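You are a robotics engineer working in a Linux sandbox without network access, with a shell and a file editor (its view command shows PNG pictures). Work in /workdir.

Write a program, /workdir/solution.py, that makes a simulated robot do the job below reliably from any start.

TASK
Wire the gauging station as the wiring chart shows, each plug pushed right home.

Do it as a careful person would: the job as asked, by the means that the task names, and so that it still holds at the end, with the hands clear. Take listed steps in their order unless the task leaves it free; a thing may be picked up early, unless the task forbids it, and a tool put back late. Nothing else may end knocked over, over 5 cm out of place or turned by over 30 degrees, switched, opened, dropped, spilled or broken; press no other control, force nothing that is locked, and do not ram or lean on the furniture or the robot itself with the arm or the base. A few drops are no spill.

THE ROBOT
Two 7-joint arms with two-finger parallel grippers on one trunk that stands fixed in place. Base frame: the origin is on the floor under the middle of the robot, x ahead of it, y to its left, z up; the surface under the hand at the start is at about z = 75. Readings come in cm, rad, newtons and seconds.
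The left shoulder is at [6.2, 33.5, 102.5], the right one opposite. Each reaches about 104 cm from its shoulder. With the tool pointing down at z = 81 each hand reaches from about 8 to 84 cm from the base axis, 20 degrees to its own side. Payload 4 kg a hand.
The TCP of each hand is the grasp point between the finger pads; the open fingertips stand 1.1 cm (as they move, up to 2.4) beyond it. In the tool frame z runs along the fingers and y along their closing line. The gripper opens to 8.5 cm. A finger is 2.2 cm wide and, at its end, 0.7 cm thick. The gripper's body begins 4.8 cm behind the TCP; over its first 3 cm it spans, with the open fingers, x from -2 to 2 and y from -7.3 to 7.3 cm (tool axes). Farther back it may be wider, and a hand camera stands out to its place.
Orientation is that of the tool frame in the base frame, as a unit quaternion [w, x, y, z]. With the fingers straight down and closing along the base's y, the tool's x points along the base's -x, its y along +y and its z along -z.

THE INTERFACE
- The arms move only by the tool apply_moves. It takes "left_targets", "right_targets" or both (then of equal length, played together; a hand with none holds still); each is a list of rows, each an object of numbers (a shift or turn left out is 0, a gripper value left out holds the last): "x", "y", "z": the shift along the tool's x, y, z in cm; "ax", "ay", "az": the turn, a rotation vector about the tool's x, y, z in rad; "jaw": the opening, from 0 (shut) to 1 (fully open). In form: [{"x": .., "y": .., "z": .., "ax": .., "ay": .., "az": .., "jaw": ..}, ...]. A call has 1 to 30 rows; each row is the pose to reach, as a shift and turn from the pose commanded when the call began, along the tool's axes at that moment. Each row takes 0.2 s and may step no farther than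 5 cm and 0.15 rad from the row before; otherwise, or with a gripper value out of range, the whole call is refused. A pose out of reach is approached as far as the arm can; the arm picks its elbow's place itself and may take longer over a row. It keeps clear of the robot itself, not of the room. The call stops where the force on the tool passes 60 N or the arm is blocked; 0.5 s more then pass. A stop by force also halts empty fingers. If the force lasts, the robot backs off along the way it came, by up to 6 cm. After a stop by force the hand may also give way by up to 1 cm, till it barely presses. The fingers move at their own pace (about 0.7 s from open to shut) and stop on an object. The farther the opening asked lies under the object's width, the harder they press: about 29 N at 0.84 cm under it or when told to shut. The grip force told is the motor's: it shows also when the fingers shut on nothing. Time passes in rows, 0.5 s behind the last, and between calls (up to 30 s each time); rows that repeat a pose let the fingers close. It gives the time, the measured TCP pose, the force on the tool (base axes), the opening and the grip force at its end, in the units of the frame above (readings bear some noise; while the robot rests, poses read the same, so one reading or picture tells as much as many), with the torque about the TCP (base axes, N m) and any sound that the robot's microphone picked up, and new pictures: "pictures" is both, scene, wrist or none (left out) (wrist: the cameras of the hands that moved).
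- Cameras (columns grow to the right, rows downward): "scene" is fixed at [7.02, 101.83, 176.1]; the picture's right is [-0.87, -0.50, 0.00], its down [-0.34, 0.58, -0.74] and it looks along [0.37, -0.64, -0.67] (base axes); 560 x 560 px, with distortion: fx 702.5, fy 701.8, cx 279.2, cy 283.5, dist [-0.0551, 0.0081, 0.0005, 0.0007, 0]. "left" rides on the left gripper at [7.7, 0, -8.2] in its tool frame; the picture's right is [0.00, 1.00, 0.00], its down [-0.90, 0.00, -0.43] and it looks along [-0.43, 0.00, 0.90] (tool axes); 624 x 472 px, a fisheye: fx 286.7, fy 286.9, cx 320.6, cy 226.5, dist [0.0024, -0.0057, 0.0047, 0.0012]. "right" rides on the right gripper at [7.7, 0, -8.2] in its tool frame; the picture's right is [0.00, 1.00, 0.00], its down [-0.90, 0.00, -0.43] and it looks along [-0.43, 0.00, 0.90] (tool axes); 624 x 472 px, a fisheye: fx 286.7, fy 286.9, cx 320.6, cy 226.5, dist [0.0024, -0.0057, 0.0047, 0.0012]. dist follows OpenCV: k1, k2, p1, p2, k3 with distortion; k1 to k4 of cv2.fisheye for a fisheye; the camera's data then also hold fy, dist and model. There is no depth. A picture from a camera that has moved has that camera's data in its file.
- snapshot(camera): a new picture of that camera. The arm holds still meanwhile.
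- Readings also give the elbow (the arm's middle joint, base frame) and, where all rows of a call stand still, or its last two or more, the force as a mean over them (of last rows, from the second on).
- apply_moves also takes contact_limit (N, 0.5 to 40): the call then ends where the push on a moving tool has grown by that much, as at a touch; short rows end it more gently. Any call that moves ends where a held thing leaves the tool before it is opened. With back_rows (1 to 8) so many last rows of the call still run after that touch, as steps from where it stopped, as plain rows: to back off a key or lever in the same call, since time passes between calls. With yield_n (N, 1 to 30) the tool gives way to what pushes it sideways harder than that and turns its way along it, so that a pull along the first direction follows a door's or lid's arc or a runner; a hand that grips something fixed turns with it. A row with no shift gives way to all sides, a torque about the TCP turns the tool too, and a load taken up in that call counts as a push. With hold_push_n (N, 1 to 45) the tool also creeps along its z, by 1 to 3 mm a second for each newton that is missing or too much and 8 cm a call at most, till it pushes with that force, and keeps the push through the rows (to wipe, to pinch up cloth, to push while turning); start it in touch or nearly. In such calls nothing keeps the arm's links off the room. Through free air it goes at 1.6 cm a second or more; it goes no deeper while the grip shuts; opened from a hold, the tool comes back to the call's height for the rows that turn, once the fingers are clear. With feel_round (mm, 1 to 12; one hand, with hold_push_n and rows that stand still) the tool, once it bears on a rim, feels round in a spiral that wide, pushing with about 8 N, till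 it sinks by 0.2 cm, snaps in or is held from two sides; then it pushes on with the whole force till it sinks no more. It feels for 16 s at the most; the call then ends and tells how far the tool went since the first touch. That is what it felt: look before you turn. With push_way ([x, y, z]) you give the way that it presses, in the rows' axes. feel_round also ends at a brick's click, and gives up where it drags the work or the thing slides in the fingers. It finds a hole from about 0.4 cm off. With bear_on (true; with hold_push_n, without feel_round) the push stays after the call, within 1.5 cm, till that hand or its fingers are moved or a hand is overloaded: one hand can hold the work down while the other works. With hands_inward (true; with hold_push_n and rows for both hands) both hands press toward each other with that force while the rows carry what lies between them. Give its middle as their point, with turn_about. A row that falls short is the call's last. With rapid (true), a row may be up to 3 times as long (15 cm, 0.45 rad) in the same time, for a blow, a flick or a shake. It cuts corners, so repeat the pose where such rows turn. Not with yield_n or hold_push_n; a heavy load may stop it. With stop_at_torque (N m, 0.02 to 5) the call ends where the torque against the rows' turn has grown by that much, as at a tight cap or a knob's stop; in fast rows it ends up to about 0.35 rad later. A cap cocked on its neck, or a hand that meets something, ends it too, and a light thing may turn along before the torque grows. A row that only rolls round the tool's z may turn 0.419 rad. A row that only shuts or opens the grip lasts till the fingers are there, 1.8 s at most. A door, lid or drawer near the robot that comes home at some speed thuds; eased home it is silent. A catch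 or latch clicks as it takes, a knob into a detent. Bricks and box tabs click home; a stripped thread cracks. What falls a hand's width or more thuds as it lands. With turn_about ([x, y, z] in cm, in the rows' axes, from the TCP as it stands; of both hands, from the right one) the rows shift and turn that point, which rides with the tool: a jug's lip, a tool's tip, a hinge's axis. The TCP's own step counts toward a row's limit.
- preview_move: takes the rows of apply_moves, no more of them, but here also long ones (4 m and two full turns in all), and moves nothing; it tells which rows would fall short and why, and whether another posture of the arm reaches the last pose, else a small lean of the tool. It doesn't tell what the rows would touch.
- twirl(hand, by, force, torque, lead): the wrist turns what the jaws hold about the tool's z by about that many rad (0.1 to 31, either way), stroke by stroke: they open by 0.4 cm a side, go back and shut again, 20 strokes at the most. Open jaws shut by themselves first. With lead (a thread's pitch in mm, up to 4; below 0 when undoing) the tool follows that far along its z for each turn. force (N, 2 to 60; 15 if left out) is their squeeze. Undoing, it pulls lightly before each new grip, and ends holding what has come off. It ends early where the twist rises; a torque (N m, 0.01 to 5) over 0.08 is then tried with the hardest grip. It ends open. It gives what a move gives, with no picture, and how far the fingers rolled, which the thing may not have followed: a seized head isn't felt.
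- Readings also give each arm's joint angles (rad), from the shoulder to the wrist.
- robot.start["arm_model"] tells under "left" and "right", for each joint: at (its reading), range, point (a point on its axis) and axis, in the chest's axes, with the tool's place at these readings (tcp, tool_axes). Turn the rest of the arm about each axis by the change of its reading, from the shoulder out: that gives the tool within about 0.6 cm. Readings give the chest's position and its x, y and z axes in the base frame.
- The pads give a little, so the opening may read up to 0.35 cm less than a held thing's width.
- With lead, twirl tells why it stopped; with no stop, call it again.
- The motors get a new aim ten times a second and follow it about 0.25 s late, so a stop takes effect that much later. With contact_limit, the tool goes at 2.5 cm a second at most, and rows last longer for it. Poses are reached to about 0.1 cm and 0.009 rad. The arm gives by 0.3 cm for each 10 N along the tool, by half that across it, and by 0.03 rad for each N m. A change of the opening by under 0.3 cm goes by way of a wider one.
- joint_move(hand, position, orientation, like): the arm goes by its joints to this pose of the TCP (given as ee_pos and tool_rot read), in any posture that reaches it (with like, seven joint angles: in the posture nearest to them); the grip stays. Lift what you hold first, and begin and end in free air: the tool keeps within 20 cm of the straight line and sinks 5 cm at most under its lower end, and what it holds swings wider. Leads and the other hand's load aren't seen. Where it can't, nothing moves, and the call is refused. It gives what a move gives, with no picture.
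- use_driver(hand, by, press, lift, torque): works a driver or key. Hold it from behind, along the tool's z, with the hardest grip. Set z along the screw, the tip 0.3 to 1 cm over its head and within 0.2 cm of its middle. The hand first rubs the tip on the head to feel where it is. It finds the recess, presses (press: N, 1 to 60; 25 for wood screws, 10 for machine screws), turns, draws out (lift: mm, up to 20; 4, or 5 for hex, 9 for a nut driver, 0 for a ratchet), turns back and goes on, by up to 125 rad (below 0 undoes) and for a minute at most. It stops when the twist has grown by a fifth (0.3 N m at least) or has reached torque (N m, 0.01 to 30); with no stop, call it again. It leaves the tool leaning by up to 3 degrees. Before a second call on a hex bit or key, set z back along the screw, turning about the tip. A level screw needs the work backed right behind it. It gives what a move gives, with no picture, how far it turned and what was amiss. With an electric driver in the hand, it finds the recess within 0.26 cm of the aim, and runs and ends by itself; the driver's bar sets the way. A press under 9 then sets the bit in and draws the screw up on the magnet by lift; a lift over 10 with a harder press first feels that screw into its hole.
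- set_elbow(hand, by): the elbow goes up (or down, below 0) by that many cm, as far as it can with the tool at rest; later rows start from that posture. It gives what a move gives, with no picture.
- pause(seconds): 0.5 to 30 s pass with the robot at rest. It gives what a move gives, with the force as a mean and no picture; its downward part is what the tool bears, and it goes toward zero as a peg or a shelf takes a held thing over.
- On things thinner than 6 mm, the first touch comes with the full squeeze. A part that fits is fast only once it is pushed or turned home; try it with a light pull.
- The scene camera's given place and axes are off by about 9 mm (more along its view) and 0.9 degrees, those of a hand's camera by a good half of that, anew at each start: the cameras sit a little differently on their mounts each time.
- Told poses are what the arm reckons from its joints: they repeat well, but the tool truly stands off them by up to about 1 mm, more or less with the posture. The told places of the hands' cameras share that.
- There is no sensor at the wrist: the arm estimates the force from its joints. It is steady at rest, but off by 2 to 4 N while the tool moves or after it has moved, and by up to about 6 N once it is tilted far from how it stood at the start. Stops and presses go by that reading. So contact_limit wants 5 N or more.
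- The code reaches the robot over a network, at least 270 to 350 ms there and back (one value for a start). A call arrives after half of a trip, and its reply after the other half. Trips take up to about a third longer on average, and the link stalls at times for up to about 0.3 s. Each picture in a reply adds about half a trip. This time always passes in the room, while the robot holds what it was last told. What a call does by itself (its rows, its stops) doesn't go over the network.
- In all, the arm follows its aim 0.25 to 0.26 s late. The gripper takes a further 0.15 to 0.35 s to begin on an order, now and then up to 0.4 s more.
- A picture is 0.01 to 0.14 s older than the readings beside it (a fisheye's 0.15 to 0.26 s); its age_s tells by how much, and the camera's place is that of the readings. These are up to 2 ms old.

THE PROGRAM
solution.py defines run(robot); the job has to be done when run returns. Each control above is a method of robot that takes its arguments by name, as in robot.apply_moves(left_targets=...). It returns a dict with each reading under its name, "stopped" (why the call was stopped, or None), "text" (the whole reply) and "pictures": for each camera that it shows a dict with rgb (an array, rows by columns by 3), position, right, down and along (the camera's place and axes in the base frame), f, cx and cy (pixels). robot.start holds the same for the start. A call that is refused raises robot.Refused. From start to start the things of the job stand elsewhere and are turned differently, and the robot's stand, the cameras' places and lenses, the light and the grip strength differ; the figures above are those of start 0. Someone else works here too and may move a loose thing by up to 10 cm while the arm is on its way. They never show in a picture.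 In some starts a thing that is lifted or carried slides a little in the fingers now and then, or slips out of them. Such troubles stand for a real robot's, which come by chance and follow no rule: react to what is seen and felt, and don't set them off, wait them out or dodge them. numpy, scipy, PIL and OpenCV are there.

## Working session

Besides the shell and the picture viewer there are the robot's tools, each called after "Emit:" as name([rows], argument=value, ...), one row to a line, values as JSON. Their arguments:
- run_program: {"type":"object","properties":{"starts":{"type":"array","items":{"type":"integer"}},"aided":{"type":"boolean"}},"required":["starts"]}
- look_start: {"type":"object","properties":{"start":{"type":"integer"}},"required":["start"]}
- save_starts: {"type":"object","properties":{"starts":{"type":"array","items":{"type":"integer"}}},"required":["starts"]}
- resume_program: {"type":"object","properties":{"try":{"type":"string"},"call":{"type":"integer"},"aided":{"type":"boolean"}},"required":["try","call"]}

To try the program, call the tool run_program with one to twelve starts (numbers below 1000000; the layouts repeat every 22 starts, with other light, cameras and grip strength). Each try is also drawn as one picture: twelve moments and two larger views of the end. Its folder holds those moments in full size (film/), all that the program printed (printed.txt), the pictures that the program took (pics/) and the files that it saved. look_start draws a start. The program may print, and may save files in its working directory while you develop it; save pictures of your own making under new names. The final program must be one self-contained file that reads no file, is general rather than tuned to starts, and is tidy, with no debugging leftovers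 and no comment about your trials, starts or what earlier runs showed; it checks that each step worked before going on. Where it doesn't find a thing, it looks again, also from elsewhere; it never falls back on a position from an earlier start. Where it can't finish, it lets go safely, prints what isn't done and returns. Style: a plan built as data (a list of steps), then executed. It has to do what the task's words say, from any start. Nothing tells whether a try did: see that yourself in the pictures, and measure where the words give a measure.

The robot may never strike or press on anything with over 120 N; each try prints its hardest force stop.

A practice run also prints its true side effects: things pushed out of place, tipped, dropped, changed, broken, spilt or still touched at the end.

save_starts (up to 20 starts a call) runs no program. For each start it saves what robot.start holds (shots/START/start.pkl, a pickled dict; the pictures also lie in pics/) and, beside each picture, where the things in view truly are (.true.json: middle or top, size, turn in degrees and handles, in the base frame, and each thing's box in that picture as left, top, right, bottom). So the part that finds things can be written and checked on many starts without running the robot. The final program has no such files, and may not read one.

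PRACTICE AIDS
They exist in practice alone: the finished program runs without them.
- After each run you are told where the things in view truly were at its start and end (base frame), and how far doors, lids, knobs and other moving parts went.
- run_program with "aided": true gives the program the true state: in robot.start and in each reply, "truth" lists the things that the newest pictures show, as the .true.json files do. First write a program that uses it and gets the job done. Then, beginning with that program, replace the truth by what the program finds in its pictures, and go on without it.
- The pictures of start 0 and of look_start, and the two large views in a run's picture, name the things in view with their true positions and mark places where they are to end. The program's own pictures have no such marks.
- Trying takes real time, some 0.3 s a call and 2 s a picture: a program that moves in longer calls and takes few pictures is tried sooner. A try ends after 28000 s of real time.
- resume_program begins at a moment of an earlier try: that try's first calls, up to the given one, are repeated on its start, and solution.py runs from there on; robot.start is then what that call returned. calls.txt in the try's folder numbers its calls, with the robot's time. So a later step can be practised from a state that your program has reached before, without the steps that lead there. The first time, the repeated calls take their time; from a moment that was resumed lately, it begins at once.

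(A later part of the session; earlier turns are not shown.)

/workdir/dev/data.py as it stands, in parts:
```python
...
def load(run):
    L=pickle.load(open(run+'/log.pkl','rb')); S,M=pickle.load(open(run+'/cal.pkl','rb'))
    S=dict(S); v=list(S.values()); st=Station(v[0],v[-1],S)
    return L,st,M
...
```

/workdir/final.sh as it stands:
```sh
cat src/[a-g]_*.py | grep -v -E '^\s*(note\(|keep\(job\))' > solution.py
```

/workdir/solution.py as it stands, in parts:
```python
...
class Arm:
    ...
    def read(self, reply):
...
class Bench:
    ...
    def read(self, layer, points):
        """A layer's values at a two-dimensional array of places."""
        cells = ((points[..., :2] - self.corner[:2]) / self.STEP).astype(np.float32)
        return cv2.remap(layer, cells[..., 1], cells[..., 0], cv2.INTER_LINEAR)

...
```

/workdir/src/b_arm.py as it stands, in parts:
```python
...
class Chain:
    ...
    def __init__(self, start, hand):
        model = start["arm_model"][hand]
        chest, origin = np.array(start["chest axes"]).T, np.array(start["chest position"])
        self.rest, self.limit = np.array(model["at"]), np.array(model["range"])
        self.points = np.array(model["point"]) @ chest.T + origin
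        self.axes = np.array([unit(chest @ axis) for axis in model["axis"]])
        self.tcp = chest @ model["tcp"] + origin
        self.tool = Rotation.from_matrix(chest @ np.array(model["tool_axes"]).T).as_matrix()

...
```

```bash
cd /workdir && sed -n 520,930p solution.py
```

```text
    hue = tint - light[..., None]
    strength = np.linalg.norm(hue, axis=-1) + 1e-6
    shares = {}
    for colour, model in TINTS.items():
        model_hue = np.array(model) - np.mean(model)
        if colour == "white":
            cool = cv2.GaussianBlur(tint[..., 2] - tint[..., 0], (0, 0), 1.0) / (model[2] - model[0])
            share = np.maximum(light / np.mean(model) * 1.5 - 0.3, np.minimum(cool * 1.7 - 0.5, light * 5.0 + 2.0))
            purity = 2.0 - cv2.dilate(strength * (light > -0.8), np.ones((3, 3))) / 0.17
        elif colour == "black":
            share, purity = light / np.mean(model) * 1.5 - 0.3, 2.0 - strength / 0.17
        else:
            along = hue @ unit(model_hue)
            share, purity = along / np.linalg.norm(model_hue) * 1.7 - 0.3, (along / strength - 0.8) / 0.1
        if colour == "yellow":
            purity = np.minimum(purity, (tint[..., 1] + 0.9) / 0.3)
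        shares[colour] = (np.clip(share, 0, 1) * np.clip(purity, 0, 1)).astype(np.float32)
    return shares


def patch(along, across):
    """Points spread over two strips that lie mirrored about a plug's axis."""
    u, v = np.meshgrid(np.linspace(*along, 2 + int(abs(along[1] - along[0]) / 0.25)), np.linspace(*across, 3))
    return np.r_[np.c_[u.ravel(), v.ravel()], np.c_[u.ravel(), -v.ravel()]]


class Bench:
    """What one view shows of the bench top, redrawn as seen from above."""
    STEP = 0.1
    # A plug's outline, pin ahead: (points, whether to look for black, not its own colour, weight).
    OUTLINE = [(patch((-1.6, 1.6), (0.3, 0.55)), False, 0.45), (patch((1.35, 1.6), (0.2, 0.45)), False, 0.15),
               (patch((-1.6, -1.35), (0.2, 0.45)), False, 0.1), (patch((-1.6, 1.6), (0.95, 1.2)), False, -0.45),
               (patch((1.9, 2.15), (0.1, 0.6)), False, -0.15), (patch((-2.3, -2.0), (0.55, 0.8)), False, -0.1),
               (patch((-2.6, -2.1), (0.0, 0.2)), True, 0.15), (patch((2.3, 2.8), (0.0, 0.2)), True, -0.1),
               (patch((-4.0, -3.2), (0.0, 0.12)), False, 0.15), (patch((3.3, 4.0), (0.0, 0.12)), False, -0.1)]

    def __init__(self, view, station, centre, size, level=PLUG_LEVEL):
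        self.corner = np.array([centre[0] - size[0], centre[1] - size[1], level])
        sights = [station.seat(name) - view.pos for name in station.seated]
        self.seated = [view.pos + sight * (level - view.pos[2]) / sight[2] for sight in sights]
        points = grid(self.corner, [1, 0, 0], np.arange(0, 2 * size[0], self.STEP),
                      [0, 1, 0], np.arange(0, 2 * size[1], self.STEP))
        pixels, image = view.project(points), view.sample(points)
        sight = points - view.pos
        self.seen = (station.on_bench(points) & station.on_bench(points - 0.2 * sight)
                     & (pixels[..., 1] > 2) & (pixels[..., 1] < 268)
                     & (np.linalg.norm(pixels - view.centre, axis=-1) < 285)
                     & (np.linalg.norm(sight, axis=-1) < -1.75 * sight[..., 2]))
        self.tint = tint_of(image, self.seen)
        self.shares = colour_shares(self.tint)

    def read(self, layer, points):
        """A layer's values at a two-dimensional array of places."""
        cells = ((points[..., :2] - self.corner[:2]) / self.STEP).astype(np.float32)
        return cv2.remap(layer, cells[..., 1], cells[..., 0], cv2.INTER_LINEAR)

    def shows(self, points):
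        return self.read(self.seen.astype(np.float32), points) > 0.5

    def strangers(self, plug, along, across):
        """How clearly (0 to 1) another lead shows on two strips that lie mirrored about a plug's axis."""
        u, v = patch(along, across).T
        points = plug.pos + np.outer(u, ahead(plug.heading)) + np.outer(v, ahead(plug.heading + np.pi / 2))
        return max(np.sort(self.read(share, points[None]).ravel())[-3:].mean()
                   for colour, share in self.shares.items() if colour != plug.colour)

    def room(self, points, own):
        """The distance from each of the points to the nearest thing on the bench, but for one lead."""
        taken = (np.abs(self.tint).max(-1) > 0.16) | (self.shares["white"] > 0.5)
        taken &= cv2.dilate(self.shares[own], np.ones((9, 9))) < 0.5
        free = self.seen & ~ndimage.binary_opening(taken, np.ones((2, 2)))
        return self.read(ndimage.distance_transform_edt(free).astype(np.float32), points) * self.STEP

    def fit(self, colour, pose, shifts, turns):
        """The best of the poses (x, y, heading) round a given one, and its score."""
        poses = pose + np.stack(np.meshgrid(shifts, shifts, turns), -1).reshape(-1, 3)
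        cos, sin = np.cos(poses[:, 2:]), np.sin(poses[:, 2:])
        scores = 0.0
        for outline, black, weight in self.OUTLINE:
            u, v = outline.T
            points = np.stack([poses[:, :1] + u * cos - v * sin, poses[:, 1:2] + u * sin + v * cos], -1)
            scores = scores + weight * self.read(self.shares["black" if black else colour], points).mean(1)
        return poses[scores.argmax()], scores.max()

    def cable(self, layer, pose):
        """How clearly (0 to 1) a layer shows a cable that leaves the tail of a plug, straight or bent."""
        swing, bend = np.reshape(np.meshgrid(np.linspace(-0.5, 0.5, 9), np.linspace(-0.3, 0.3, 11)), (2, -1, 1))
        headings = pose[2] + swing + bend * np.arange(0.0, 6.0, 0.25)
        steps = 0.25 * np.stack([np.cos(headings), np.sin(headings)], -1)
        return self.read(layer, pose[:2] - 2.8 * ahead(pose[2])[:2] - steps.cumsum(1)).mean(1).max()

    def plugs(self, colour, floor=0.6):
        """The loose plugs of one colour, the clearest first."""
        thick = cv2.GaussianBlur(self.shares[colour], (0, 0), 0.6 / self.STEP)
        thin = np.minimum(2.5 * cv2.dilate(self.shares[colour], np.ones((3, 3))), 1)
        thin[~self.seen] = 0.7
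        plugs = []
        for cell in peaks(thick, 25, 0.6 * floor)[:8]:
            pose = np.r_[self.corner[:2] + np.array(cell) * self.STEP, 0.0]
            pose, _ = self.fit(colour, pose, np.arange(-5, 6) * 0.25, np.arange(36) * np.pi / 18)
            for way in (0.0, np.pi):
                fine, score = self.fit(colour, pose + [0, 0, way], np.arange(-8, 9) * 0.07, np.arange(-6, 7) * 0.03)
                score -= 0.3 * max(0.9 - self.cable(thin, fine), 0.0)
                if score > floor and all(np.linalg.norm(fine[:2] - place[:2]) > 2.5 for place in self.seated):
                    plugs.append(Plug(colour, np.r_[fine[:2], PLUG_LEVEL], wrap(fine[2]), score))
        return distinct(plugs)


def socket_state(view, station, name, colour):
    """Whether a socket holds a plug of a colour, and whether that is right home: no gap before it, its tail not out."""
    top = station.sockets[name] + 0.45 * UP
    front, body, tail = (grid(top, -station.into, np.arange(*span, 0.05), station.right, np.linspace(-0.3, 0.3, 3))
                         for span in ((0.2 if colour == "black" else 0.35, 1.9), (1.9, 2.9), (3.6, 3.66)))
    bench = Bench(view, station, top, (12.0, 12.0), top[2])
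    own = bench.read(bench.shares[colour], body) > 0.5
    if own.mean() < 0.3:
        return False, False
    shade = np.median(view.sample(body)[own], axis=0)
    gap = np.linalg.norm(np.log(view.sample(front) + 3).mean(1) - np.log(shade + 3), axis=1)
    crossed = np.max([bench.read(bench.shares[other], front).max(1) for other in GAUDY if other != colour], 0) > 0.3
    tail_out = np.linalg.norm(view.sample(tail).mean((0, 1)) - shade) < 0.4 * np.linalg.norm(shade)
    flush = (gap * ~ndimage.binary_dilation(crossed, iterations=3)).max() < 0.6
    return True, flush and (colour == "black" or not tail_out)


def caught_cable(view, arm, own):
    """Whether a cable of another lead lies on the held plug, between the fingers."""
    axis, top = arm.rot @ [-np.cos(TILT), 0.0, np.sin(TILT)], arm.pos + arm.rot @ [-0.2, 0.0, 1.5]
    image = view.sample(grid(top, axis, np.arange(-1.5, 1.0, 0.04), arm.rot[:, 1], np.arange(-0.8, 0.8, 0.04)))
    tint = np.log((image + 3) / (np.median(view.rgb[60:260, 120:500], axis=(0, 1)) + 3))
    shares = colour_shares(tint - tint.mean(-1, keepdims=True))
    return any(ndimage.binary_opening(shares[colour] > 0.6, np.ones((3, 3))).mean() > 0.06
               for colour in GAUDY if colour != own)


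def distinct(plugs):
    """One plug for each place, the clearest first."""
    kept = []
    for plug in sorted(plugs, key=lambda plug: -plug.score):
        if all(np.linalg.norm(plug.pos - other.pos) > 2.0 for other in kept):
            kept.append(plug)
    return kept


# ---------------------------------------------------------------- the wiring chart

Lead = namedtuple("Lead", "colour sockets")
# The sockets as they follow each other in the row, from left to right.
SOCKETS = ["probe A", "probe B", "probe C", "probe D", "unit 1", "unit 2", "unit 3", "unit 4",
           "unit lamp", "unit start", "signal lamp", "start sensor"]
# Logarithm of each ink's red, green and blue over those of the paper.
INKS = {"red": (-0.1, -1.3, -1.3), "yellow": (0.0, -0.25, -1.6), "green": (-1.4, -0.4, -1.1),
        "blue": (-1.6, -1.0, -0.2), "white": (0.0, 0.0, 0.0), "black": (-1.6, -1.6, -1.6)}


def lettering(ink):
    """A line of print and its last word, each cropped and brought to a common size and contrast."""
    strong = (ink >= 0.5 * ink.max()).sum(1)
    rows = np.flatnonzero(strong >= 0.3 * strong.max())
    line = ink[rows[0]:rows[-1] + 1]
    columns = np.flatnonzero(line.max(0) >= 0.6 * line.max())
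    word = line[:, columns[np.diff(columns, prepend=columns[0]).argmax()]:columns[-1] + 1]
    height, width = word.shape
    word = np.pad(word, ((0, 0), (max(height - width, 0) // 2,) * 2))
    parts = [cv2.GaussianBlur(cv2.resize(part, size, interpolation=cv2.INTER_AREA), (0, 0), blur).ravel()
             for part, size, blur in ((line[:, columns[0]:columns[-1] + 1], (96, 16), 2.0),
                                      (word, (16, 16) if width < 1.3 * height else (64, 4), 1.0))]
    return np.concatenate([unit(part - part.mean() + 1e-6) for part in parts]) / np.sqrt(2)


def printed(name):
    sheet = cv2.putText(np.zeros((90, 700), np.uint8), name.upper(), (10, 70), cv2.FONT_HERSHEY_SIMPLEX, 2, 255, 6)
    return lettering(sheet.astype(np.float32))


def drawn_leads(tint):
    """The leads that a chart draws with solid plugs, as (row, left plug's column, right plug's column)."""
    solid = ndimage.binary_opening(tint.min(-1) < -0.6, np.ones((13, 19)))
    blocks = [((rows.start + rows.stop) / 2, (columns.start + columns.stop) / 2)
              for rows, columns in ndimage.find_objects(ndimage.label(solid)[0])
              if rows.stop - rows.start < 32 and columns.stop - columns.start < 45]
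    pairs = np.array([((a[0] + b[0]) / 2, a[1], b[1]) for a in blocks for b in blocks
                      if abs(a[0] - b[0]) < 8 and 110 < b[1] - a[1] < 260]).reshape(-1, 3)
    return max((pairs[np.abs(pairs[:, 1:] - pair[1:]).max(1) < 25] for pair in pairs), key=len, default=pairs)


def read_chart(view, station):
    """The leads that the chart behind the station lists, or None if it cannot be read."""
    ticks, down = np.arange(-30.0, 30.0, 0.06), -UP * np.cos(0.52) - station.into * np.sin(0.52)
    image = view.sample(grid(view.pos + 30.0 * station.into - 14.0 * UP, down, ticks, station.right, ticks)) + 3
    paper = cv2.morphologyEx(cv2.GaussianBlur(image, (0, 0), 1.5), cv2.MORPH_CLOSE, np.ones((35, 35)))
    tint, ink = np.log(image / paper), 1 - image.sum(2) / paper.sum(2)
    drawn = drawn_leads(tint)
    if len(drawn) < 4:
        return None
    pitch = max(np.diff(np.sort(drawn[:, 0])).min(), 20.0)
    lines = np.polyfit(np.round((drawn[:, 0] - drawn[:, 0].min()) / pitch), drawn, 1)
    names, best, best_score = np.array([printed(name) for name in SOCKETS]), None, 0.45
    for first in (0, -1, -2):
        labels, shades = [], []
        for number in range(first, first + len(INKS)):
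            row, left, right = lines[0] * number + lines[1]
            span = right - left
            for middle in (left - 0.68 * span, right + 0.63 * span):
                labels.append(lettering(cv2.getRectSubPix(ink, (int(1.08 * span), int(0.76 * pitch)),
                                                          (middle, row - 0.2 * pitch))))
            shades.append(cv2.getRectSubPix(tint, (9, 5), (left, row)).mean((0, 1)))
        likeness = np.array(labels) @ names.T
        order = optimize.linear_sum_assignment(-likeness)
        unlike = np.linalg.norm(np.array(shades)[:, None] - np.array(list(INKS.values())), axis=-1)
        colours = optimize.linear_sum_assignment(unlike)
        if likeness[order].min() > best_score and unlike[colours].max() < 1.2:
            best_score = likeness[order].min()
            best = [Lead(list(INKS)[colour], (SOCKETS[a], SOCKETS[b]))
                    for colour, (a, b) in zip(colours[1], order[1].reshape(-1, 2))]
    return best
# ---------------------------------------------------------------- the work

Held = namedtuple("Held", "colour offset backwards")
HOLD = np.array([-0.1, 0.0, 2.0])
OPEN = 2.6
LEAD_LENGTH = 55.0
SLACK = 42.0


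def fingers_at(point, rot, clear):
    """The hand's pose with the fingertips over a point, their lowest corner that clear of the bench."""
    corner = 1.1 * abs(rot[2, 0]) + (OPEN / 2 + 0.5) * abs(rot[2, 1])
    return np.r_[point[:2], TABLE + clear + corner] - 2.4 * rot[:, 2], rot


class Grasp(namedtuple("Grasp", "arm plug backwards roll", defaults=(False, 0.0))):
    """A way to take hold of a lying plug."""

    def pose(self, clear=0.15, shift=0.0):
        rot = attitude(self.plug.heading + np.pi * self.backwards, TILT, self.roll)
        return fingers_at(self.plug.pos + (shift - 0.25) * ahead(self.plug.heading), rot, clear)


def hand_outline(pos, rot, jaw):
    """Points on the outside of the fingers, the gripper's body and its camera."""
    z = np.linspace(-12.0, 2.4, 25)
    half = np.interp(z, [-10.0, -7.8, -6.5, -2.2, -1.8, 1.4, 2.4],
                     np.r_[4.5, 7.1, 7.1, jaw / 2 + np.array([3.4, 1.3, 1.3, 0.7])])
    deep = np.interp(z, [-12.0, -7.8, -4.8, -1.8], [4.0, 2.0, 2.0, 1.1])
    signs = np.stack(np.meshgrid(*[[-1, 0, 1]] * 3), -1).reshape(-1, 3)
    body = [np.c_[x * deep, y * half, z] for x, y, _ in signs[::3]]
    return pos + np.vstack(body + [CAMERA + 2.2 * signs]) @ rot.T


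class Wiring:
    """The robot at the station: what it knows, and the steps that it can take."""
    # Places to look at the bench from: hand, share of the row's length, distance from the panels.
    LOOKOUTS = [("left", 0.12, 23.0), ("right", 0.9, 23.0), ("left", 0.4, 18.0), ("right", 0.68, 18.0),
                ("left", -0.12, 26.0), ("right", 1.1, 26.0)]

    def __init__(self, robot):
        self.arms = {hand: Arm(robot, hand) for hand in ("left", "right")}
        self.active = "left"
        self.station = None
        self.leads, self.loose, self.refuted, self.benches, self.proud = [], [], [], [], []
        self.searched = False
        self.comb_way = 1

    def call_up(self, hand):
        """Sends the other arm out of the way and returns this one, raised."""
        for arm in self.arms.values():
            if arm.hand != hand:
                arm.go_home()
        self.active = hand
        self.arms[hand].rise()
        return self.arms[hand]

    # ------------------------------------------------------------ looking

    def look_from(self, hand, share, out, up, tilt=0.0):
        """A view from a place before the station; None if that is out of reach."""
        station = self.station
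        pose = camera_pose(station.place(share * station.length, out, up), station.heading, tilt)
        if self.arms[hand].posture(*pose) is None:
            return None
        self.call_up(hand).travel(*pose)
        return self.arms[hand].look()

    def find_row_ends(self):
        views = []
        for x, ys, z, tilt in ((35.0, (27.0, -22.0), 112.0, 0.35), (42.0, (36.0, -30.0), 104.0, 0.45),
                               (34.0, (30.0, -26.0), 100.0, 0.6)):
            for arm, y in zip(self.arms.values(), ys):
                if arm.posture(*(pose := camera_pose(np.array([x, y, z]), 0.0, tilt))) is not None:
                    arm.travel(*pose)
                    views.append(arm.look())
            if (ends := find_row(views)) is not None:
                return ends
        raise Trouble("no row of sockets is in sight")

    def find_station(self):
        ends, views = self.find_row_ends(), []
        row = Station(*ends)
        for distance, shift in ((24.0, 0.0), (22.0, -0.08), (26.0, 0.08)):
            for hand, side in (("left", 1), ("right", -1)):
                arm = self.call_up(hand)
                for share, yaw, dip, roll in ((0.2, -0.55, 0.72, 0.0), (0.05, 0.0, 0.9, 0.0), (0.2, 0.0, 0.8, -0.3),
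                                              (0.42, 0.0, 0.75, 0.3), (0.3, 0.55, 0.72, 0.0)):
                    heading = row.heading + side * yaw
                    target = row.place((0.5 - side * (0.5 - share - shift)) * row.length, 0.0, SOCKET_HEIGHT)
                    sight = ahead(heading) * np.cos(dip) - UP * np.sin(dip)
                    pose = camera_pose(target - distance * sight, heading, np.pi / 2 - dip - 0.4, side * roll)
                    if arm.posture(*pose) is not None:
                        arm.travel(*pose)
                        views.append(arm.look())
            sockets = measure_sockets(views, ends, [arm.mount for arm in self.arms.values()])
            if len(sockets) == len(SOCKETS):
                self.station = Station(sockets[0], sockets[-1], dict(zip(SOCKETS, sockets)))
                return True
        raise Trouble(f"{len(sockets)} sockets are in sight, not {len(SOCKETS)}")

    def study_chart(self):
        for hand, share, out in (("right", 0.55, 12), ("left", 0.45, 12), ("right", 0.62, 8), ("left", 0.38, 8)):
            view = self.look_from(hand, share, out, 42.0, 0.95)
            if view is not None and (leads := read_chart(view, self.station)):
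                self.leads = leads
                return True
        raise Trouble("the chart cannot be read")

    def observe(self, bench, fresh=()):
        """Brings the list of loose plugs up to date, and returns those that this view of the bench shows.

        Fresh sightings, since which nothing was moved, stand even if this view misses them.
        """
        sighted = [plug for colour in TINTS for plug in bench.plugs(colour) if self.credible(plug)]
        self.loose = [plug for plug in self.loose if not bench.shows(plug.pos[None, None])] + [*fresh, *sighted]
        return sighted

    def look_closely(self, arm, centre):
        bench = Bench(arm.look(), self.station, centre, (12.0, 12.0))
        self.observe(bench)
        return bench

    def credible(self, plug):
        """Whether a plug lies within its lead's length, and is no faint likeness that a closer look has refuted."""
        anchor = self.anchor(plug.colour)
        if anchor is not None and np.linalg.norm(plug.pos - anchor) > LEAD_LENGTH + 4.0:
            return False
        return plug.score > 0.78 or not any(other.colour == plug.colour and np.linalg.norm(other.pos - plug.pos) < 1.5
                                            for other in self.refuted)

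    def survey(self, colours=tuple(TINTS)):
        """Looks the bench over, from one place after another till the loose plugs of these colours are found."""
        station, fresh = self.station, []
        lookouts = sorted(self.LOOKOUTS[:2], key=lambda lookout: lookout[0] != self.active) + self.LOOKOUTS[2:]
        for hand, share, out in lookouts:
            if self.searched or all(len(self.plugs(colour, 0.7)) == self.missing(colour) for colour in colours):
                return True
            if (view := self.look_from(hand, share, out, 38.0)) is not None:
                bench = Bench(view, station, station.place(share * station.length, 16.0), (22.0, 40.0))
                self.benches = self.benches[-4:] + [bench]
                fresh += self.observe(bench, fresh)
        self.searched = True
        return True

    def missing(self, colour):
        return 2 - list(self.station.seated.values()).count(colour)

    def plugs(self, colour, floor=0.0):
        """The loose plugs of a colour where they were last seen, the clearest first."""
        seen = [plug for plug in self.loose if plug.colour == colour and plug.score > floor]
        return distinct(seen)[:max(self.missing(colour), 0)]

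    def forget(self, colour, place=None):
        """Forgets where the plugs of a colour lie: the one at a place, or both."""
        self.searched = False
        self.loose = [plug for plug in self.loose
                      if plug.colour != colour or place is not None and np.linalg.norm(plug.pos - place) > 2.0]

    # ------------------------------------------------------------ choosing

    def fits(self, arm, pos, rot, jaw=OPEN):
        return not self.station.blocks(hand_outline(pos, rot, jaw)) and arm.reaches(pos, rot)

    def cramped(self, plug):
        """Whether a plug lies too near the panels for the hand."""
        pos, rot = Grasp(None, plug).pose()
        return self.station.blocks(hand_outline(pos + 0.5 * self.station.into, rot, OPEN))

    def crowded(self, plug):
        """Whether another plug lies where the fingers have to go."""
        for colour in TINTS:
            for other in self.plugs(colour, 0.7):
                body = other.pos - plug.pos + np.outer(np.linspace(-1.5, 1.5, 7), ahead(other.heading))
                u, v = np.abs(body @ ahead(plug.heading)), np.abs(body @ ahead(plug.heading + np.pi / 2))
                if np.linalg.norm(other.pos - plug.pos) > 1.0 and ((u < 1.6) & (v < 2.6)).any():
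                    return True
        return False

    def grasps(self, plug, hand):
        """The ways to take hold of a plug where it lies, the best first."""
        arms = sorted(self.arms.values(), key=lambda arm: arm.hand != hand)
        ways = (Grasp(arm, plug, backwards, roll) for backwards in (False, True)
                for roll in (0.0, 0.1, -0.1, 0.17, -0.17) for arm in arms)
        return [grasp for grasp in ways if self.fits(grasp.arm, *grasp.pose())]

    def along(self, name):
        return self.station.coordinates(self.station.sockets[name])[0]

    def hemmed_in(self, plugs, name):
        """Whether a lead's left plug has to cross a whole wired lead to get to its socket, or may have to."""
        begin = self.station.coordinates(plugs[0].pos)[0] if plugs else -np.inf
        return any(begin < max(map(self.along, lead.sockets)) < self.along(name)
                   for lead in self.leads if not self.missing(lead.colour))
```

```bash
cd /workdir && sed -n 930,1320p solution.py
```

```text
    def before_socket(self, arm, name, offset=HOLD):
        """The hand's pose with a plug, held at that offset, just before a socket; None if out of reach."""
        into = self.station.into
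        for roll in (0.0, 0.2, 0.35):
            rot = attitude(self.station.heading, TILT, roll if arm.hand == "right" else -roll)
            pos = self.station.seat(name) - 2.1 * into - rot @ offset
            if arm.posture(np.r_[pos[:2], SAFE] - 3.0 * into, rot, pos + 2.5 * into) is not None:
                return pos, rot
        return None

    def approach(self, arm, name, offset):
        if (pose := self.before_socket(arm, name, offset)) is None:
            raise Trouble(f"{name} is out of the {arm.hand} arm's reach")
        return pose

    def anchor(self, colour):
        """The socket that holds one plug of a lead, or None."""
        return next((self.station.sockets[name] for name, seated in self.station.seated.items()
                     if seated == colour), None)

    # ------------------------------------------------------------ handling

    @staticmethod
    def lower(arm, pos):
        """Goes straight down to a place near the bench; returns how far above it something was touched."""
        arm.move(pos + 3.0 * UP)
        touched = (arm.move(pos + 0.8 * UP, stride=0.5, contact_limit=8)
                   or arm.move(pos, stride=0.12, contact_limit=6))
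        if not touched:
            return 0.0
        arm.move(arm.pos + 0.1 * UP)
        return arm.aim[0][2] - pos[2]

    def hover(self, grasp):
        """Brings the open fingers over a plug and finds it anew from there. Returns the grasp and the view of it."""
        arm, plug = grasp.arm, grasp.plug
        for _ in range(4):
            pos, rot = grasp._replace(plug=plug).pose()
            if self.station.blocks(hand_outline(pos + 0.3 * UP - 0.3 * self.station.into, rot, OPEN)):
                break
            if np.linalg.norm((pos - arm.pos)[:2]) > 8.0 or np.linalg.norm(rotvec(arm.rot.T @ rot)) > 0.3:
                arm.go_above(pos, rot)
            arm.move(pos + 6.0 * UP, rot, jaw=OPEN, rest=2)
            if arm.width < 2.0:
                raise Stuck(f"the {arm.hand} fingers do not open")
            bench = self.look_closely(arm, plug.pos)
            seen = max((other for other in bench.plugs(plug.colour, 0.45)
                        if other.score > 0.6 or np.linalg.norm(other.pos - plug.pos) < 1.5),
                       key=lambda other: other.score - 0.03 * np.linalg.norm(other.pos - plug.pos), default=None)
            if seen is None:
                self.refuted.append(plug)
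                self.forget(plug.colour)
                break
            if np.linalg.norm(seen.pos - plug.pos) < 1.0 and abs(wrap(seen.heading - plug.heading)) < 0.2:
                return grasp._replace(plug=seen), bench
            plug = seen
        raise Trouble(f"the {plug.colour} plug is not where it can be taken")

    def comb(self, grasp):
        """Runs the open fingers along a plug, forwards and backwards by turns, to push off what lies at it."""
        arm, way = grasp.arm, self.comb_way
        self.comb_way = -way
        for begin, end in ((-3.2, 4.0), (-3.2, 2.0)):
            poses = [grasp.pose(0.45 - abs(grasp.roll), way * shift) for shift in (begin, end)]
            if not any(self.station.blocks(hand_outline(*pose, OPEN)) for pose in poses):
                arm.move(poses[0][0] + 6.0 * UP, poses[0][1])
                high = self.lower(arm, poses[0][0])
                arm.move(poses[1][0] + high * UP, stride=0.5, contact_limit=10)
                arm.move(arm.aim[0] + 6.0 * UP)
                return

    @staticmethod
    def clasp(arm, held):
        """Shuts the fingers; tells whether they hold a plug and nothing else."""
        arm.move(jaw=0.0, rest=3)
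        if 1.25 < arm.width < 1.52 and not caught_cable(arm.look(), arm, held.colour):
            arm.held = held
        return arm.held is not None

    def grip(self, grasp, bench):
        """Takes hold of a lying plug, above any cable beside it; tells whether that worked."""
        arm, plug = grasp.arm, grasp.plug
        clear = 0.45 if not grasp.roll and bench.strangers(plug, (-1.6, 1.2), (0.9, 1.4)) > 0.85 else 0.15
        pos, rot = grasp.pose(clear)
        arm.move(pos + 5.0 * UP, rot)
        high = self.lower(arm, pos)
        offset = arm.rot.T @ (plug.pos - arm.pos) * [1, 0, 1]
        if clear + high < 0.75 and self.clasp(arm, Held(plug.colour, offset, grasp.backwards)):
            return True
        arm.move(jaw=OPEN, rest=3)
        arm.move(pos + 6.0 * UP, stride=1.5)
        return False

    def pick(self, grasp):
        """Clears a plug of what lies on and beside it, takes it and lifts it."""
        arm, colour = self.call_up(grasp.arm.hand), grasp.plug.colour
        for attempt in range(3):
            grasp, bench = self.hover(grasp)
            beset = bench.strangers(grasp.plug, (-1.5, 1.5), (0.0, 0.3)) > 0.5 or self.crowded(grasp.plug)
            if (attempt == 2 or not beset) and self.grip(grasp, bench):
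                self.comb_way = 1
                break
            self.comb(grasp)
        self.forget(colour, grasp.plug.pos)
        if arm.held is None:
            raise Stuck(f"the fingers did not get the {colour} plug alone")
        (pos, rot), anchor = arm.aim, self.anchor(colour)
        lifted = np.r_[pos[:2], SAFE]
        if anchor is not None and np.linalg.norm(lifted - anchor) > SLACK:
            lifted += unit((anchor - lifted) * [1, 1, 0]) * (np.linalg.norm(lifted - anchor) - SLACK)
        arm.haul([(pos + 2.5 * UP, rot), (lifted, rot)])

    def unplug(self, name):
        """Pulls a plug out of its socket and lifts it; returns the arm that holds it."""
        station = self.station
        hands = ("left", "right") if name.startswith("probe") else ("right", "left")
        arm = self.call_up(hands[0] if self.before_socket(self.arms[hands[0]], name) else hands[1])
        pos, rot = self.approach(arm, name, HOLD)
        arm.travel(np.r_[pos[:2], SAFE] - 3.0 * station.into, rot, pos + 2.5 * station.into)
        pos = pos + (1.6 if name in self.proud else 2.0) * station.into
        arm.move(pos + 5.5 * UP, jaw=OPEN, stride=2.0, rest=3)
        if arm.move(pos, stride=0.5, contact_limit=8) or not self.clasp(arm, Held(station.seated[name], HOLD, False)):
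            if arm.width < 1.0:
                del station.seated[name]
            raise Stuck(f"the fingers did not get the plug in {name} alone")
        self.forget(arm.held.colour)
        arm.move(pos - 3.5 * station.into, stride=0.25)
        if "pop" in arm.text or arm.width > 1.2:
            del station.seated[name]
        arm.move(np.r_[pos[:2], SAFE] - 6.0 * station.into, stride=2.0)
        arm.check_hold()
        return arm

    def tow(self, arm, side, share, out):
        """Pulls a lead to one side and up by its held plug, till the other one is drawn to about a place."""
        station = self.station
        heading, leans = station.heading - side * 1.2, ((TILT, 0.0), (TILT, 0.3), (0.6, 0.0), (0.9, 0.0))
        for reach, (tilt, roll) in product((35.0, 27.0, 20.0, 12.0), leans):
            along = (0.5 + side * (share - 0.5)) * station.length + side * reach
            pos = station.place(along, out, np.sqrt((LEAD_LENGTH - 2.0) ** 2 - reach ** 2))
            rot = attitude(heading, tilt, side * roll)
            if -16.0 < along < station.length + 14.0 and arm.posture(pos, rot) is not None:
                self.forget(arm.held.colour)
                corner = np.r_[pos[:2], SAFE + 6.0], attitude(heading, TILT)
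                arm.follow([corner, (pos, rot)], stride=2.5, contact_limit=12)
                return arm.check_hold()

    def rake(self, plug):
        """Draws a plug away from the panels with the fingertips: from behind it, or else from on top."""
        station, rot = self.station, attitude(self.station.heading, 0.25)
        along, out, _ = station.coordinates(plug.pos)
        arms = sorted(self.arms.values(), key=lambda arm: (arm.hand == "left") != (plug.pos[1] > 0))
        unwired = out < 14.0 and all(abs(self.along(name) - along) > 6.0 for name in station.seated)
        for start, shift, arm in product((out - 3.0, out - 2.2, 1.45), (0.0, -1.0, 1.0, -2.0, 2.0), arms):
            pos, _ = fingers_at(station.place(along + shift, start), rot, 0.45)
            if unwired and -3.1 < start - out < 0.8 and self.fits(arm, pos, rot, 1.2):
                self.call_up(arm.hand).go_above(pos, rot)
                arm.move(pos + 8.0 * UP, jaw=1.2, rest=3)
                high = self.lower(arm, pos)
                bearing = dict(hold_push_n=5, push_way=(rot.T @ -UP).tolist()) if high else dict(contact_limit=12)
                arm.move(arm.aim[0] - max(9.5 - out, 5.0) * station.into, stride=0.4, **bearing)
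                arm.move(arm.aim[0] + 0.3 * station.into + 7.0 * UP, jaw=OPEN, stride=2.0, rest=2)
                self.forget(plug.colour, plug.pos)
                self.look_closely(arm, arm.pos)
                return
        raise Stuck(f"the {plug.colour} plug lies where the fingers cannot get at it")

    def lay_down(self, arm, name=None):
        """Lays the held plug on a free place, if it can be one from where it can go into the named socket."""
        station, held = self.station, arm.held
        places = grid(station.place(0.0, 0.0, PLUG_LEVEL - TABLE), station.right,
                      np.arange(-10.0, station.length + 12.0, 1.5), -station.into, np.arange(11.0, 31.0, 1.5))
        room = np.zeros(places.shape[:2])
        for bench in self.benches + [Bench(arm.look(), station, arm.pos, (22.0, 22.0))]:
            room = np.where(bench.shows(places), bench.room(places, held.colour), room)
        wish = station.seat(name) - 20.0 * station.into if name else arm.pos
        cost = 0.08 * np.linalg.norm(places - wish, axis=-1) - np.minimum(room, 3.5)
        if (anchor := self.anchor(held.colour)) is not None:
            cost += 100.0 * (np.linalg.norm(places - anchor, axis=-1) > SLACK)
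        takers = [a for a in self.arms.values() if name is None or self.before_socket(a, name)]
        for place in places.reshape(-1, 3)[np.argsort(cost.ravel())[:400]]:
            for heading in station.heading + np.array([0.0, 1.3, -1.3]):
                plug = Plug(held.colour, place, heading, 0.75)
                rot = attitude(heading + np.pi * held.backwards, TILT)
                pos = place + 0.1 * UP - rot @ held.offset
                if self.fits(arm, pos, rot) and any(self.fits(a, *Grasp(a, plug).pose()) for a in takers):
                    arm.carry(np.r_[pos[:2], SAFE], rot, pos)
                    self.lower(arm, pos)
                    self.loose.append(plug)
                    return self.release(arm)
        raise Trouble(f"there is no free place for the {held.colour} plug")

    @staticmethod
    def release(arm):
        arm.held = None
        arm.move(jaw=2.5, rest=3)
        arm.move(arm.aim[0] + 4.0 * UP, stride=1.5)
        arm.rise()

    def insert(self, arm, name):
        station, colour = self.station, arm.held.colour
        pos, rot = self.approach(arm, name, arm.held.offset)
        arm.carry(np.r_[pos[:2], SAFE] - 3.0 * station.into, rot, pos + 2.5 * station.into)
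        arm.move(pos + 5.5 * UP, stride=2.0)
        if arm.move(pos, stride=0.5, contact_limit=8):
            raise Trouble(f"something is in the way before {name}")
        way = (rot.T @ station.into).tolist()
        arm.move(rest=2, hold_push_n=25, push_way=way, feel_round=5)
        if "snap" not in arm.text and "it sank" in arm.text:
            arm.move(rest=8, hold_push_n=25, push_way=way)
        if "snap" not in arm.text:
            raise Trouble(f"the {colour} plug did not snap into {name}")
        station.seated[name] = colour
        self.release(arm)

    def recover(self):
        """Frees the hand after trouble: a plug that is still held is laid down."""
        arm = self.arms[self.active]
        if arm.held is not None and arm.width > 1.0:
            into = self.station.into
            arm.move(arm.pos - into * max(7.0 - self.station.coordinates(arm.pos)[1], 0.0), stride=0.5)
            arm.rise()
            try:
                return self.lay_down(arm)
            except Trouble:
                self.lower(arm, np.r_[arm.pos[:2], TABLE + 2.8])
        if self.station is not None:
            self.release(arm)

    # ------------------------------------------------------------ steps; each tells whether its aim is reached

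    def get_ready(self):
        for arm in self.arms.values():
            arm.turn_wrist_over()
        return True

    def draw_out(self, colour):
        """Draws the plugs of a lead away from the panels till the hand has room."""
        self.survey([colour])
        cramped = [plug for plug in self.plugs(colour) if self.cramped(plug)]
        if cramped:
            self.rake(cramped[0])
        return not cramped

    def plug_in(self, colour, name, other):
        """Puts a plug into the named socket, or else brings it to a better place. The lead's other socket is other."""
        station = self.station
        if name in station.seated:
            return True
        self.survey([colour])
        way = np.sign(SOCKETS.index(other) - SOCKETS.index(name)) * station.right
        plugs = sorted(self.plugs(colour), key=lambda plug: plug.pos @ way)
        if not plugs or len(plugs) < self.missing(colour) and ahead(plugs[0].heading) @ way > 0:
            raise Stuck(f"the {colour} plug for {name} is not in sight")
        leftmost = way @ station.right > 0
        if leftmost and other in station.seated and self.hemmed_in(plugs, name):
            raise Stuck(f"the {colour} plug for {name} lies among wired leads")
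        grasps = self.grasps(plugs[0], "left" if plugs[0].pos[1] + station.sockets[name][1] > 0 else "right")
        if not grasps:
            self.rake(plugs[0])
            return False
        direct = next((grasp for grasp in grasps if not grasp.backwards and self.before_socket(grasp.arm, name)), None)
        grasp = direct or grasps[0]
        self.pick(grasp)
        if direct and not leftmost and other not in station.seated and self.hemmed_in(plugs[1:], other):
            share = 0.65 if any(self.along(wired) > self.along(other) for wired in station.seated) else 0.73
            self.tow(grasp.arm, 1, share, np.clip(station.coordinates(grasp.plug.pos)[1] + 4.0, 14.0, 28.0))
        (self.insert if direct else self.lay_down)(grasp.arm, name)
        return direct is not None

    def pull_free(self, lead, share, out):
        """Gets a lead's last loose plug into the open by towing it with the seated one, which then goes back."""
        seated = [name for name in lead.sockets if name in self.station.seated]
        if len(seated) == 1:
            arm = self.unplug(seated[0])
            self.tow(arm, -1 if seated[0].startswith("probe") else 1, share, out)
            self.insert(arm, seated[0])
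        return True

    def reseat(self, name):
        """Takes a plug that stands proud out of its socket and pushes it home anew."""
        self.insert(self.unplug(name), name)
        return True

    def inspect(self):
        """Looks at every socket and notes which hold their plug, and which of these plugs stand proud."""
        station = self.station
        places = sorted((("left", 0.1), ("left", 0.42), ("right", 0.6), ("right", 0.9)),
                        key=lambda place: place[0] != self.active)
        views = [view for hand, share in places if (view := self.look_from(hand, share, 12.0, 28.0, 0.1))]
        station.seated, self.proud, self.loose, self.refuted, self.searched = {}, [], [], [], False
        for colour, names in self.leads:
            for name in names:
                nearest = sorted(views, key=lambda view: np.linalg.norm(view.pos - station.seat(name)))[:2]
                there, home = max(socket_state(view, station, name, colour) for view in nearest)
                if there:
                    station.seated[name] = colour
                if there and not home:
                    self.proud.append(name)
        return True

    def withdraw(self):
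        for arm in self.arms.values():
            arm.go_home()
        return True

    def undone(self):
        seated = self.station.seated if self.station else {}
        return [name for name in SOCKETS if name not in seated or name in self.proud]


# ---------------------------------------------------------------- the plan

Step = namedtuple("Step", "action arguments tries")
OPENING = [Step(Wiring.get_ready, (), 2), Step(Wiring.find_station, (), 2), Step(Wiring.study_chart, (), 2)]
CLOSING = [Step(Wiring.withdraw, (), 2)]


def wiring_order(job):
    """The unfinished leads in an order that lays few wired ones on loose plugs.

    The probes' leads come first, from the panels outwards; but one waits if another's plug lies before its sockets.
    """
    def places(lead):
        return [job.station.coordinates(plug.pos)[:2] for plug in job.plugs(lead.colour)]

    def to_probe(lead):
        return any(name.startswith("probe") for name in lead.sockets)

    def rank(lead):
        waits = any(abs(along + 3.0 - job.along(name)) < 5.0 and out < 13.0 for name in lead.sockets
                    for other in leads if other != lead and to_probe(other) for along, out in places(other))
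        return not to_probe(lead), waits, min([out for _, out in places(lead)], default=np.inf)

    leads, order = [lead for lead in job.leads if job.missing(lead.colour)], []
    while leads:
        order.append(min(leads, key=rank))
        leads.remove(order[-1])
    return order


def clearing_plan(job):
    """The steps that make the plugs ready to be taken."""
    return ([Step(Wiring.reseat, (name,), 1) for name in job.proud] + [Step(Wiring.survey, (), 2)]
            + [Step(Wiring.draw_out, (lead.colour,), 6) for lead in job.leads])


def wiring_plan(job):
    """The steps for each unfinished lead, right end first. A step whose aim is already reached does nothing."""
    plan = []
    for lead in wiring_order(job):
        left, right = sorted(lead.sockets, key=SOCKETS.index)
        connect = [Step(Wiring.plug_in, (lead.colour, *ends), 4) for ends in ((right, left), (left, right))]
        plan += connect + connect[:1]
        for place in ((0.78, 26.0), (0.66, 28.0)):
            plan += [Step(Wiring.pull_free, (lead, *place), 2)] + connect
    return plan + [Step(Wiring.inspect, (), 2)]


def carry_out(job, step):
    """Tries a step till its aim is reached; tells whether it was."""
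    for _ in range(step.tries):
        try:
            if step.action(job, *step.arguments):
                return True
        except Trouble as trouble:
            print(trouble)
            with suppress(Trouble):
                job.recover()
            if isinstance(trouble, Stuck):
                break
    return False


def run(robot):
    job = Wiring(robot)
    if all(carry_out(job, step) for step in OPENING):
        for _ in range(3):
            for make_plan in (clearing_plan, wiring_plan) if job.undone() else ():
                for step in make_plan(job):
                    carry_out(job, step)
    for step in CLOSING:
        carry_out(job, step)
    print("Not done: " + ", ".join(job.undone()) if job.undone() else "Done: every plug is home.")
```

```bash
cd /workdir && tail -c 200 src/f_chart.py | cat -A | tail -3; head -3 src/g_job.py; cat dev/mont.py; ls tmp | head -80; cat tmp/t33.py 2>/dev/null | head -50; ls runs/020_start71 runs/020_start71/pics | tail -30
```

```text
            best = [Lead(list(INKS)[colour], (SOCKETS[a], SOCKETS[b]))$
                    for colour, (a, b) in zip(colours[1], order[1].reshape(-1, 2))]$
    return best$
# ---------------------------------------------------------------- the work

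Held = namedtuple("Held", "colour offset backwards")
"""mont.py [-c] RUN:idx,idx RUN:idx ...  (-c: lower part only, half size rows)"""
import sys,pickle,cv2,numpy as np
ims=[]
for a in sys.argv[1:]:
    run,sel=a.split(':'); b,s=run.split('/'); l=pickle.load(open(f'/workdir/runs/{int(b):03d}_start{s}/log.pkl','rb'))
    for i in sel.split(','):
        p=l[int(i)]; im=np.ascontiguousarray(p['rgb'][::-1,::-1,::-1][130:]); im=np.clip(im*(150/max(np.percentile(im,80),60)),0,255).astype(np.uint8)
        cv2.putText(im,f"{run}:{i} {p['hand'][0]} "+p['name'][-18:],(5,15),0,0.55,(0,255,255),2); ims.append(im)
n=3 if len(ims)!=4 and len(ims)>2 else min(2,len(ims))
while len(ims)%n: ims.append(ims[0]*0)
cv2.imwrite('/workdir/tmp/a.png',np.vstack([np.hstack(ims[i:i+n]) for i in range(0,len(ims),n)]))
__pycache__
a.png
a1.png
cal.pkl
cov.py
cov2.py
e40.py
e41.py
e42.py
edges.pkl
final.py
g_job_013.py
g_job_014.py
lib.py
lib2.py
lying_on.txt
m0.png
m1.png
run1.py
run2.py
sol_017.py
sol_019.py
st.py
t.py
t1.py
t10.py
t11.py
t12.py
t13.py
t14.py
t15.py
t16.py
t17.py
t18.py
t19.py
t2.py
t20.py
t21.py
t22.py
t23.py
t24.py
t25.py
t26.py
t27.py
t28.py
t3.py
t30.py
t31.py
t32.py
t33.py
t4.py
t5.py
t6.py
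t7.py
t8.py
t9.py
towtest.py
exec(open('/workdir/dev/data.py').read())
DEBUG=[]
COL={"probe A":"red","unit 2":"red","probe B":"yellow","unit 4":"yellow","probe C":"green","unit 1":"green","probe D":"blue","unit 3":"blue","signal lamp":"white","unit lamp":"white","start sensor":"black","unit start":"black"}
for run in sorted(glob.glob('runs/01[3-7]_start*')):
    try: L,st,M=load(run)
    except Exception: continue
    idx=[i for i,p in enumerate(L) if 'inspect' in p['name']][-4:]
    if len(idx)<4: continue
    views=[View(L[i],M[L[i]['hand']]) for i in idx]
    out=[];G=[];T=[]
    for n in SOCKETS:
        vs=sorted(views,key=lambda v:np.linalg.norm(v.pos-st.seat(n)))[:2]
        res=[]
        for v in vs:
            DEBUG.clear(); s=socket_state(v,st,n,COL[n]); res.append((s,DEBUG[0] if DEBUG else (np.nan,np.nan)))
        G.append(res[0][1][0]); T.append(res[0][1][1])
        if not all(r[0][1] for r in res): out.append((n,[(int(r[0][0]),int(r[0][1]),round(float(r[1][0]),2),round(float(r[1][1]),2)) for r in res]))
    print(run[5:].ljust(12),'G',(np.nan_to_num(G)*100).astype(int),'T',(np.nan_to_num(T)*100).astype(int)); 
    for o in out: print('        ',o)
350_left.json
350_left.png
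359_right.json
359_right.png
373_right.json
373_right.png
376_right.json
376_right.png
383_right.json
383_right.png
395_right.json
395_right.png
399_right.json
399_right.png
405_right.json
405_right.png
418_right.json
418_right.png
421_right.json
421_right.png
427_right.json
427_right.png
440_right.json
440_right.png
442_right.json
442_right.png
446_left.json
446_left.png
448_left.json
448_left.png
```

```bash
cd /workdir && printf '\n\n' >> src/f_chart.py && sh final.sh && python -c "
import ast;src=open('solution.py').read();ast.parse(src);print(max(len(l) for l in src.splitlines()))" && grep -n -E 'note\(|keep\(|DEBUG|open\(|pickle|truth' solution.py; cp solution.py tmp/sol_final_a.py; cat dev/data.py; cat tmp/t32.py
```

```text
120
import sys,pickle,time,glob,json,re
exec(open('/workdir/tmp/lib.py').read())
np.set_printoptions(precision=2,suppress=True,linewidth=200,legacy='1.25')
def load(run):
    L=pickle.load(open(run+'/log.pkl','rb')); S,M=pickle.load(open(run+'/cal.pkl','rb'))
    S=dict(S); v=list(S.values()); st=Station(v[0],v[-1],S)
    return L,st,M
def under(p):
    h=p['hand']; s=p['state']; w,x,y,z=s[h+'_tool_rot']; R=Rotation.from_quat([x,y,z,w]).as_matrix()
    pos=np.array(s[h+'_ee_pos'])+2.4*R[:,2]
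    return np.r_[pos[:2],PLUG_LEVEL],np.arctan2(-R[1,0],-R[0,0])
def hovers(run,colour=None):
    out=[];c=None
    for l in open(run+'/trace.txt'):
        m=re.match(r'## (red|yellow|green|blue|white|black) ',l)
        if m: c=m.group(1)
        m=re.match(r'\d+ pic (\d+) .*hover',l)
        if m and colour in (None,c): out.append((int(m.group(1)),c))
    return out
def show(b,layer=None):
    im=np.clip(np.exp(b.tint)*150,0,255).astype(np.uint8)[...,::-1] if layer is None else np.dstack([np.clip(layer*255,0,255).astype(np.uint8)]*3)
    return np.ascontiguousarray(im[::-1,::-1])
def parts(b,p):
    o=[]
    for outline,black,w in b.OUTLINE:
        u,v=outline.T
        pts=p.pos+np.outer(u,ahead(p.heading))+np.outer(v,ahead(p.heading+np.pi/2))
        o.append(b.read(b.shares['black' if black else p.colour],pts[None]).mean())
    return np.array(o)
exec(open('/workdir/dev/data.py').read())
COL={"probe A":"red","unit 2":"red","probe B":"yellow","unit 4":"yellow","probe C":"green","unit 1":"green","probe D":"blue","unit 3":"blue","signal lamp":"white","unit lamp":"white","start sensor":"black","unit start":"black"}
def edges(view,st,name):
    outs=np.arange(-1.5,5.5,0.025)
    # top of the body
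    pts=grid(st.sockets[name]+0.45*UP,-st.into,outs,st.right,np.linspace(-0.25,0.25,5))
    img=np.log(view.sample(pts)+6)
    prof=ndimage.gaussian_filter1d(img.mean(1),2.5,axis=0)
    g=np.linalg.norm(np.gradient(prof,axis=0),axis=1)/0.025
    def first(lo,hi,rev):
        m=(outs>lo)&(outs<hi); o=outs[m]; gg=g[m]
        if rev: o=o[::-1]; gg=gg[::-1]
        pk=[i for i in range(1,len(o)-1) if gg[i]>=gg[i-1] and gg[i]>=gg[i+1] and gg[i]>0.6*gg.max()]
        return (o[pk[0]],gg[pk[0]]) if pk else (np.nan,0)
    return first(-0.6,1.2,True)+first(2.9,4.6,False)
rows=[]
for run in sorted(glob.glob('runs/01[3-7]_start*')):
    try: L,st,M=load(run)
    except Exception: continue
    idx=[i for i,p in enumerate(L) if 'inspect' in p['name']][-4:]
    if len(idx)<4: continue
    views=[View(L[i],M[L[i]['hand']]) for i in idx]
    r=[]
    for n in SOCKETS:
        v=min(views,key=lambda v:np.linalg.norm(v.pos-st.seat(n)))
        r.append(edges(v,st,n))
    r=np.array(r); rows.append(r)
    print(run[5:].ljust(12),'F',r[:,0],'T',r[:,2])
R=np.array(rows); print(np.nanmedian(R,0).T)
pickle.dump(R,open('tmp/edges.pkl','wb'))
```

```bash
cd /workdir && cat runs/020_start71/pics/448_left.json; tail -5 runs/020_start71/calls.txt; ls runs/020_start71; cat > dev/ends.py <<'EOF'
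"""ends.py RUNPREFIX [starts...] : the last four pictures' socket rows, one line a try"""
import sys,glob,cv2,numpy as np,json,os,re
pre=sys.argv[1]; runs=[f'/workdir/runs/{pre}_start{s}' for s in sys.argv[2:]] or sorted(glob.glob(f'/workdir/runs/{pre}_start*'))
rows=[]
for run in runs:
    fs=sorted(glob.glob(run+'/pics/*.png'),key=lambda f:int(os.path.basename(f).split('_')[0]))[-4:]
    fs=sorted(fs,key=lambda f:-json.load(open(f[:-4]+'.json'))['position'][1])
    ims=[]
    for f in fs[:3]:
        im=cv2.imread(f)[::-1,::-1]
        im=np.clip(im*(150/max(np.percentile(im,80),60)),0,255).astype(np.uint8)
        ims.append(cv2.resize(np.ascontiguousarray(im[225:345,170:450]),None,fx=2,fy=2,interpolation=cv2.INTER_CUBIC))
    row=np.hstack(ims); cv2.putText(row,os.path.basename(run),(5,18),0,0.6,(0,255,255),2); rows.append(row)
cv2.imwrite('/workdir/tmp/a.png',np.vstack(rows))
EOF
python dev/ends.py 020 71 75 78 79 104 83
```

```text
{"position": [49.57, -0.85, 102.94], "right": [0.0009, 1.0, -0.0016], "down": [0.8552, 0.0, 0.5183], "along": [0.5183, -0.0018, -0.8552], "f": 286.7, "cx": 320.6, "cy": 226.5, "fy": 286.9, "dist": [0.0024, -0.0057, 0.0047, 0.0012], "model": "fisheye", "age_s": 0.235}393 1114.4 s snapshot
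394 1116.7 s joint_move
395 1117.1 s snapshot
396 1122.1 s joint_move
397 1125.6 s joint_move
cal.pkl
calls.txt
film
film.png
log.pkl
pics
printed.txt
solution.py
trace.txt
```

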